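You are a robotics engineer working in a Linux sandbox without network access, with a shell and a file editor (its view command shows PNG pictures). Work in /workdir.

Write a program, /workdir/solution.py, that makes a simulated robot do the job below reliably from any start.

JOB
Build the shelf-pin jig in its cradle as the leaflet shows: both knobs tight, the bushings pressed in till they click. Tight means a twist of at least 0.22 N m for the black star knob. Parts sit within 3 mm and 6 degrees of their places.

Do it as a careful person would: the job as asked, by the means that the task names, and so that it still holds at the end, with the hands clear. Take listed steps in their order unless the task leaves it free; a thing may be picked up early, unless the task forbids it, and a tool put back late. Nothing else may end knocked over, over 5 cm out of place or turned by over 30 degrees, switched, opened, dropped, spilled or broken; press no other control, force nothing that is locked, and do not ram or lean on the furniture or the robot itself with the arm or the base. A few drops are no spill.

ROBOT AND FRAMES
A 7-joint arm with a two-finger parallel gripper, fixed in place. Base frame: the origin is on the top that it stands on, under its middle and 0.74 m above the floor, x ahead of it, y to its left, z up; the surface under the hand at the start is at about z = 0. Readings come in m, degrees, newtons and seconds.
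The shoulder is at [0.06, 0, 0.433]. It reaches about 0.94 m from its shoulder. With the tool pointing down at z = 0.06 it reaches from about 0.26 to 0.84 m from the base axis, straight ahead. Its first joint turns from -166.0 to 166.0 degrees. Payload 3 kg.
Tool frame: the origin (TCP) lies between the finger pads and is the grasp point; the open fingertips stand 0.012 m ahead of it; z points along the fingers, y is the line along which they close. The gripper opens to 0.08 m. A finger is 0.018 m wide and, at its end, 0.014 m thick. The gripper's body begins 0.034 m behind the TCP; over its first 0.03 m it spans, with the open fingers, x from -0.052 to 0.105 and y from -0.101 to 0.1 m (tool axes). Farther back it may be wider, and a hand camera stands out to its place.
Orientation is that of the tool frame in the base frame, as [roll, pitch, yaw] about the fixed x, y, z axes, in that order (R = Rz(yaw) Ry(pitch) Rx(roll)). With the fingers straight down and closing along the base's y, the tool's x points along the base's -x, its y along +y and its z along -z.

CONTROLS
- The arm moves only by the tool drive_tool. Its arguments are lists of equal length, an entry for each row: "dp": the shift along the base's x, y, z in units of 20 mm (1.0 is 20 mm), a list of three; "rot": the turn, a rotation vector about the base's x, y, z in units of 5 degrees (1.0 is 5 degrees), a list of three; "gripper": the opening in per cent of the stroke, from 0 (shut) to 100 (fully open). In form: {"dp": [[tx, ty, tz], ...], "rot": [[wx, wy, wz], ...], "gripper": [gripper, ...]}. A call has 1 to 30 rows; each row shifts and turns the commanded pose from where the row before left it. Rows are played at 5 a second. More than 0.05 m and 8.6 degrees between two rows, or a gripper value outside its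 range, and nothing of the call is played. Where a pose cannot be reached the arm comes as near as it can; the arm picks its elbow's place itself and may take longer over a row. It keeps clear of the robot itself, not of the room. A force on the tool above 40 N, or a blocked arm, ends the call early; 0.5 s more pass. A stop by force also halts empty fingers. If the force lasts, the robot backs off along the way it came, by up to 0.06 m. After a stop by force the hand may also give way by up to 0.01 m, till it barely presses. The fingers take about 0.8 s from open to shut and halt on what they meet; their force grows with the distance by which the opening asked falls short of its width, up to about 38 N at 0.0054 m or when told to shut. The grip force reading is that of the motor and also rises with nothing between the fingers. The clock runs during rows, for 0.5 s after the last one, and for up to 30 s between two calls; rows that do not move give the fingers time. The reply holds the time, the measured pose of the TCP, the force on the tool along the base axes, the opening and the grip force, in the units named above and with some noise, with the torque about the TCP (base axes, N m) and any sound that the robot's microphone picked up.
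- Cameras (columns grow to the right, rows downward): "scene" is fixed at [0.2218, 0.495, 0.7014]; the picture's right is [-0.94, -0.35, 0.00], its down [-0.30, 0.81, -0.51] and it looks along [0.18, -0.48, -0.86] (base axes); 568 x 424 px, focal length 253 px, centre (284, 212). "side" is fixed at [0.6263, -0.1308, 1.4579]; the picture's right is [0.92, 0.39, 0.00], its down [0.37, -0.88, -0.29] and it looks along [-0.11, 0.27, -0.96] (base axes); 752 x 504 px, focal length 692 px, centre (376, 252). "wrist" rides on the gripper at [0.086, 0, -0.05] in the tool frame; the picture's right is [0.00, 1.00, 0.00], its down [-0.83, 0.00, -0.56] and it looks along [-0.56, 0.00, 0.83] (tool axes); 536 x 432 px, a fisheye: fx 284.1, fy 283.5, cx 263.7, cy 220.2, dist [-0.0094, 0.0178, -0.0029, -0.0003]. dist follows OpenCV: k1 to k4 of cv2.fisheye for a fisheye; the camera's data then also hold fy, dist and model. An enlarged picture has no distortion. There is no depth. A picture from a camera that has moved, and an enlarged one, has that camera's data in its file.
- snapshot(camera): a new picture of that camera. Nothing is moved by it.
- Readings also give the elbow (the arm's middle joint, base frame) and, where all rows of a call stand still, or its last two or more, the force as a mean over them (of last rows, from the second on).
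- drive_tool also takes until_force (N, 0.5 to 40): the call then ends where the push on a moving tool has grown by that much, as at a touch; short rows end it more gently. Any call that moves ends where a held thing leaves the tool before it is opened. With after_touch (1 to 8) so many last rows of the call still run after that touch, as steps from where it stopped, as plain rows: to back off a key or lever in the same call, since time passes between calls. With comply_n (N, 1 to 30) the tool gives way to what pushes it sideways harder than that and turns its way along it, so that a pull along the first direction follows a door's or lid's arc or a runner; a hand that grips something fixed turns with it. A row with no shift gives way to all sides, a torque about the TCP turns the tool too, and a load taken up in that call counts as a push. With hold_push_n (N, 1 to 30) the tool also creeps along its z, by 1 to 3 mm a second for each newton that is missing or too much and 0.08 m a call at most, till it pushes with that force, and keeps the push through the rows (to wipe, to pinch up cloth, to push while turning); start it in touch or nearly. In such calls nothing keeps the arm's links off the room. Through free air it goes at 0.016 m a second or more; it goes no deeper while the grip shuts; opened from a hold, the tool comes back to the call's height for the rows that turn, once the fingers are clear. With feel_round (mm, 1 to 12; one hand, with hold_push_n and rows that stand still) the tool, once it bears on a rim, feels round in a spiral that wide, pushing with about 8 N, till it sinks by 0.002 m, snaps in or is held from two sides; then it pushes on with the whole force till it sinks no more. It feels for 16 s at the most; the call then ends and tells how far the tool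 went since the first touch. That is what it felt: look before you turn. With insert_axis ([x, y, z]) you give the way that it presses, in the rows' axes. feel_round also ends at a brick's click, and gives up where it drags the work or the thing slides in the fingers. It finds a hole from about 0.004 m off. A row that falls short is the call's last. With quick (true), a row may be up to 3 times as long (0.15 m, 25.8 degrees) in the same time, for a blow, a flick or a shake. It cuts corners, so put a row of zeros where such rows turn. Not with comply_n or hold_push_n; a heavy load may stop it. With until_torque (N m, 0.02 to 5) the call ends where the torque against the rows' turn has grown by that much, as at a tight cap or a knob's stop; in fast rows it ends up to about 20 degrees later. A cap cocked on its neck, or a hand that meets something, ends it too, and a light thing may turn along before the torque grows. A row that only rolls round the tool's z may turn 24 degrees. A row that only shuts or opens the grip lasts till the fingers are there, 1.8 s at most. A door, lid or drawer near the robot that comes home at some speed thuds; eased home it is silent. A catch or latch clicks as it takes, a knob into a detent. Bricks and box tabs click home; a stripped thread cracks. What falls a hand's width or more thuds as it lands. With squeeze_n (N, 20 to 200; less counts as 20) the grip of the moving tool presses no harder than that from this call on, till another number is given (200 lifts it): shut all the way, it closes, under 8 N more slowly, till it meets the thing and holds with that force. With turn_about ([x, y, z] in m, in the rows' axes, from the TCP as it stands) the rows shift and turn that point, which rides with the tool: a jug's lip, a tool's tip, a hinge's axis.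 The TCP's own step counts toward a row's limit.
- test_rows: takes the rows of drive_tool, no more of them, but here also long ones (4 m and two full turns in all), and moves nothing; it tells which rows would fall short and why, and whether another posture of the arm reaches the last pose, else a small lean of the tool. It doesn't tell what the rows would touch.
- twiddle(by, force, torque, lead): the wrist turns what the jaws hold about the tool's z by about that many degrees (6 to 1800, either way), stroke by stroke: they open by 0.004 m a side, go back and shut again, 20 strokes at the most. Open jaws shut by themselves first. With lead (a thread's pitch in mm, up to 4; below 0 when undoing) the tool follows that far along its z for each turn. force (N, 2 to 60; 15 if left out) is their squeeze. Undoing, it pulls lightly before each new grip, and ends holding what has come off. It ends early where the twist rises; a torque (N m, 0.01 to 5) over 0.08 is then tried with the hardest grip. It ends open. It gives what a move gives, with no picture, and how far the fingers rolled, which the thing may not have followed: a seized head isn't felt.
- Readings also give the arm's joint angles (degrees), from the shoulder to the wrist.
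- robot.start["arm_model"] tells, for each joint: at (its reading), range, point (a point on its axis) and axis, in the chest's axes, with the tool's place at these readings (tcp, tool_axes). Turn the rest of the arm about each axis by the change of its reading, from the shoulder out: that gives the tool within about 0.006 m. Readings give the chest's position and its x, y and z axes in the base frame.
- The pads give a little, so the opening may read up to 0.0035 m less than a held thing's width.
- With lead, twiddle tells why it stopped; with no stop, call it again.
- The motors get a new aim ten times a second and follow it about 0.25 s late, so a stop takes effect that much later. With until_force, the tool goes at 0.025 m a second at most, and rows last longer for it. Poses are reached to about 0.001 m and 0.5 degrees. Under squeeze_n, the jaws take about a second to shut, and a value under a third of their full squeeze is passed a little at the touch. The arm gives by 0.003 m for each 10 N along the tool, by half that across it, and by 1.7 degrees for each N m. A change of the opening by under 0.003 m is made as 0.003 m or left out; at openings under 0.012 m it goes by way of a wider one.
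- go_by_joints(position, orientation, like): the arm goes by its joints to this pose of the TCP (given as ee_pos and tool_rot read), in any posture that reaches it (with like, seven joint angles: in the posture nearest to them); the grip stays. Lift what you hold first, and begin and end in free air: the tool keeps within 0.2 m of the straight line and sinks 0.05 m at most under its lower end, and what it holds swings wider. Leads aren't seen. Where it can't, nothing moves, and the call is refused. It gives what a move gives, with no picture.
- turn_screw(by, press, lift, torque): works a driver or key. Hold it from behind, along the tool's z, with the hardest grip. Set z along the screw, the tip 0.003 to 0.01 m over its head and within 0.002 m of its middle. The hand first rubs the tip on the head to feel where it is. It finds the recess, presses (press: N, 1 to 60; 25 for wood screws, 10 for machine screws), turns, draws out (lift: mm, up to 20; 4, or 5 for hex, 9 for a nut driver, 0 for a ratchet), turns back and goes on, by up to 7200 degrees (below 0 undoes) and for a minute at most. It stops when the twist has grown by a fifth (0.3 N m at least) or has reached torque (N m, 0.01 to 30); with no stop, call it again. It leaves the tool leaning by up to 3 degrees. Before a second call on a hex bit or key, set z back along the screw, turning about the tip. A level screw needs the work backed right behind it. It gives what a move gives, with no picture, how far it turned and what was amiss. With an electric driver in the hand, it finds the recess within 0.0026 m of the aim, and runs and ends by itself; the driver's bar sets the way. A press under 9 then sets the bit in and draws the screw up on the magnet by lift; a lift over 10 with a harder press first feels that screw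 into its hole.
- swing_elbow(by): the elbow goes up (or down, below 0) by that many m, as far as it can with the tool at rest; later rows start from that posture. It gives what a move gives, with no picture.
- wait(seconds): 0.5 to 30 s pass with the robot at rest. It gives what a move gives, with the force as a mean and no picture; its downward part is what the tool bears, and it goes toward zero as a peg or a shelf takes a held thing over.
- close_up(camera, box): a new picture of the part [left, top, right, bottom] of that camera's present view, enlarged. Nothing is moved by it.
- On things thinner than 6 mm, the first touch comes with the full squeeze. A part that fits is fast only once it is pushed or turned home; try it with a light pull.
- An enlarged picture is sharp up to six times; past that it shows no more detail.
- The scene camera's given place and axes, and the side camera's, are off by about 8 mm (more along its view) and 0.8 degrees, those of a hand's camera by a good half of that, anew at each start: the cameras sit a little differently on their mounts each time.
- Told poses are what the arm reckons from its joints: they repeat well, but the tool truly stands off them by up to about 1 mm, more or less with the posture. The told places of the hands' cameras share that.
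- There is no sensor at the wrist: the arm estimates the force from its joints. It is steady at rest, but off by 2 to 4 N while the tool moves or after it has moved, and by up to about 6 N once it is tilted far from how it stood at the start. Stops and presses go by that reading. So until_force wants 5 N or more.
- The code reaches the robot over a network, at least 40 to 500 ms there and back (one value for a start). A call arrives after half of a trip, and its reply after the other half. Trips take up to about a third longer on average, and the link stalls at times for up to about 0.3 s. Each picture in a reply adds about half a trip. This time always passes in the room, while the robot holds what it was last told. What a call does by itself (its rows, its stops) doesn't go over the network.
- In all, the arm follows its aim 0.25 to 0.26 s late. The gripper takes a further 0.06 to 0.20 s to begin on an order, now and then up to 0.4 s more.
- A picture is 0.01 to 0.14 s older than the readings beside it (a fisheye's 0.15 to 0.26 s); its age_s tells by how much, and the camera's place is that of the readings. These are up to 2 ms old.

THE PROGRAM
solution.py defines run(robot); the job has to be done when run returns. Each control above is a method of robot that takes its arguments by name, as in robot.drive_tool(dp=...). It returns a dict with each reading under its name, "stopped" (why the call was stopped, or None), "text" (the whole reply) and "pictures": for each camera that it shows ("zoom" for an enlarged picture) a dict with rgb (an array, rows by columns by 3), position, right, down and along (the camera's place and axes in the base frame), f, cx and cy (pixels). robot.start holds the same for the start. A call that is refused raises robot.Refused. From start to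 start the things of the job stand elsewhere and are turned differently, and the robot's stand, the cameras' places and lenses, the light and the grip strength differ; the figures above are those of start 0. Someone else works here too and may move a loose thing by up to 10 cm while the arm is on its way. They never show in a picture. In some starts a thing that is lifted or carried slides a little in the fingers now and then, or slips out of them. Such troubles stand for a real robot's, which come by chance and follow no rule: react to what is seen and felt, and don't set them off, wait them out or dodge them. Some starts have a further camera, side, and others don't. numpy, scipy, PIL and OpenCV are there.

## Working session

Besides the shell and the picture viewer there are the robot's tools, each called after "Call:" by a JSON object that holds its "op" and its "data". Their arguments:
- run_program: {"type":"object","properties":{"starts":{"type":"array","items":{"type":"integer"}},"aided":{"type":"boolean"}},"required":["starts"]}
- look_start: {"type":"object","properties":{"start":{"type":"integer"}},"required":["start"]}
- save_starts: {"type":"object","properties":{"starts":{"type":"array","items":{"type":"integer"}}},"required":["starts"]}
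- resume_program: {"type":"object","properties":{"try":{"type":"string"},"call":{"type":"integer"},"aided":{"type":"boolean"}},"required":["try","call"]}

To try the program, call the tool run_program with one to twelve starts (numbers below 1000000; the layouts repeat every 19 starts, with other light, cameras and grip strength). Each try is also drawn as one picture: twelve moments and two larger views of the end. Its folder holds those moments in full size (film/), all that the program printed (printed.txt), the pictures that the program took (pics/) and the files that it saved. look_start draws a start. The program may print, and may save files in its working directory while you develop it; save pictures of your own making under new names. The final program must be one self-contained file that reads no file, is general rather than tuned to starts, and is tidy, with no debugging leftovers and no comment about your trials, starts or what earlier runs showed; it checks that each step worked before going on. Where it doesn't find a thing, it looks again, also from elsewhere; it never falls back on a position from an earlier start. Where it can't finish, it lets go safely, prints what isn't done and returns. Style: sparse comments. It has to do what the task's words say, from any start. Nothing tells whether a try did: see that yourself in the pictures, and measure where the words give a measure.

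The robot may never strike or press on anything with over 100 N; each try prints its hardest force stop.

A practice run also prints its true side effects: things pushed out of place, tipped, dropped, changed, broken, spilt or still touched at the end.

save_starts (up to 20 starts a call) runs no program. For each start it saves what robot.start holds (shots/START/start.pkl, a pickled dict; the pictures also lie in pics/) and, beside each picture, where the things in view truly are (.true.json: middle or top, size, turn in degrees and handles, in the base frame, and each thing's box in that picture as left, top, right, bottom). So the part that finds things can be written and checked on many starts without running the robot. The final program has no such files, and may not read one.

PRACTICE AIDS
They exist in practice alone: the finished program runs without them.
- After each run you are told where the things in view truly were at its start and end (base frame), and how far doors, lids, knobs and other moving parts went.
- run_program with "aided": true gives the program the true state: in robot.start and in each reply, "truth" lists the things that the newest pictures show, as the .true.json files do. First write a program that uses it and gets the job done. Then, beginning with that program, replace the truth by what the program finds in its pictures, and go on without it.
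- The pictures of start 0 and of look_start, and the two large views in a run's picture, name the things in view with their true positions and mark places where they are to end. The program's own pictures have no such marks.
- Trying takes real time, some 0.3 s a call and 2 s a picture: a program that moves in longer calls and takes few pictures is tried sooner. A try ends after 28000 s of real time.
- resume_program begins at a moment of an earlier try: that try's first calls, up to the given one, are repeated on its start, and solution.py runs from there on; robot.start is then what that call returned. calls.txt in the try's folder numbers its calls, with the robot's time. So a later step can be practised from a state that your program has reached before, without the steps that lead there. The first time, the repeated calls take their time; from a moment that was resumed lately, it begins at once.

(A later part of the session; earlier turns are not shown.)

View /workdir/m1.png

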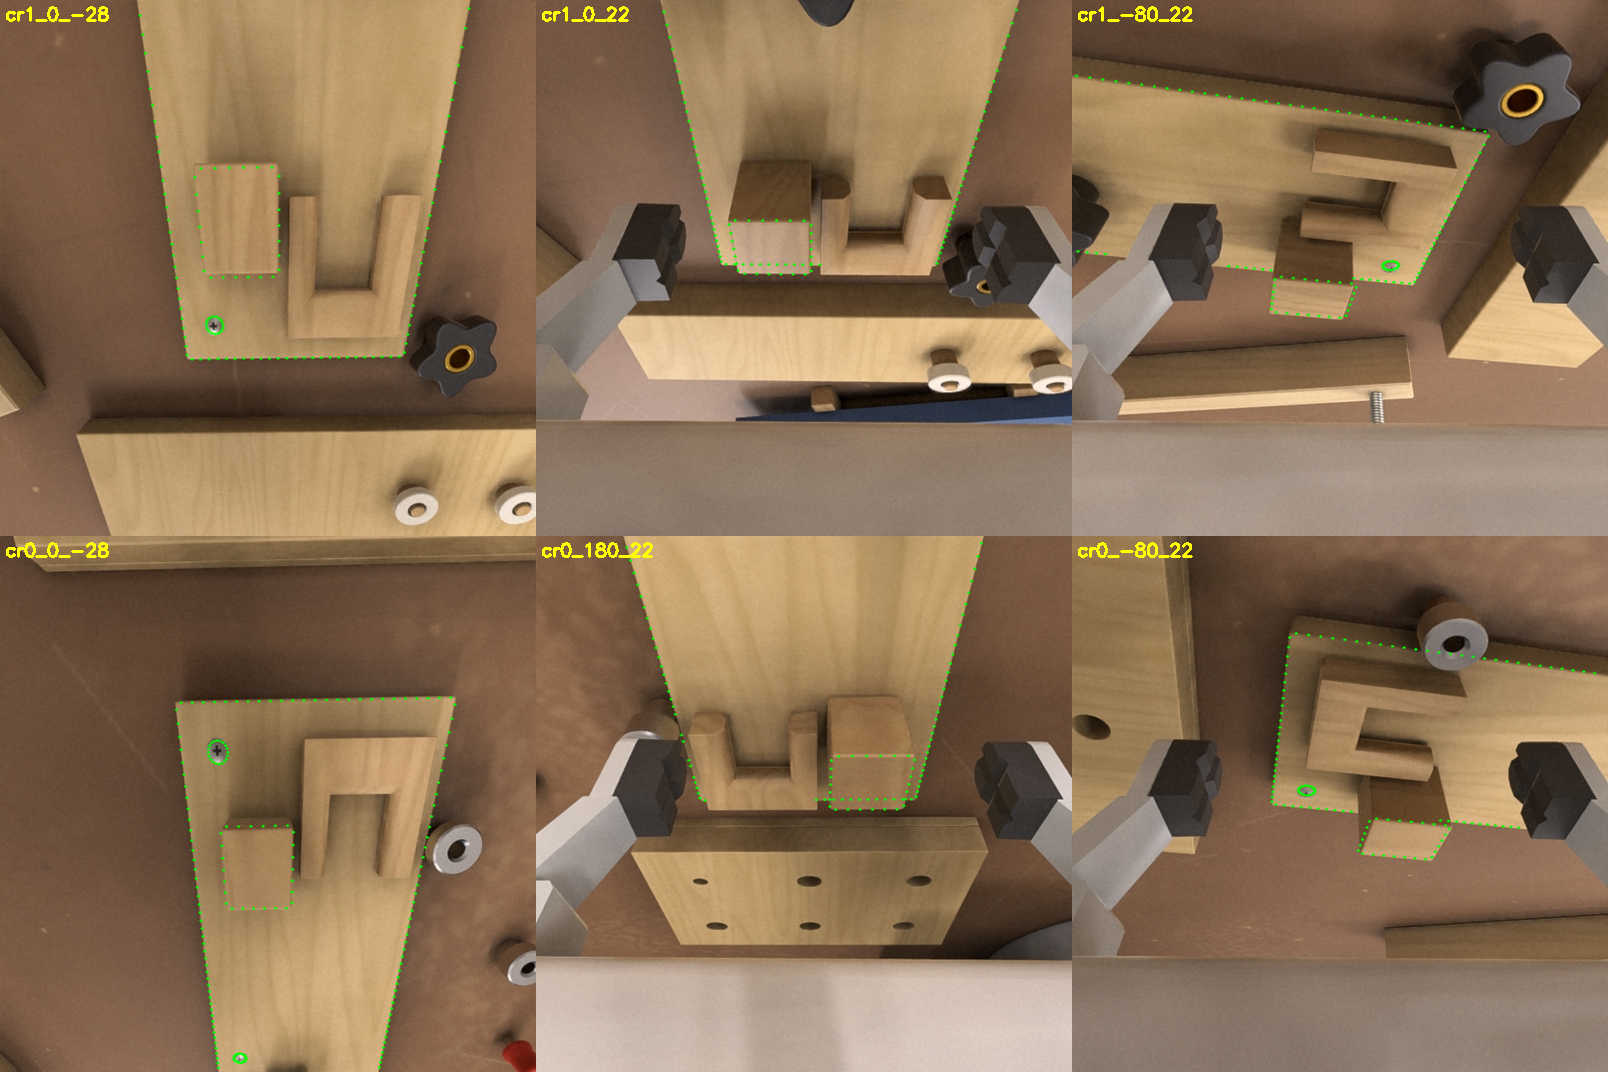

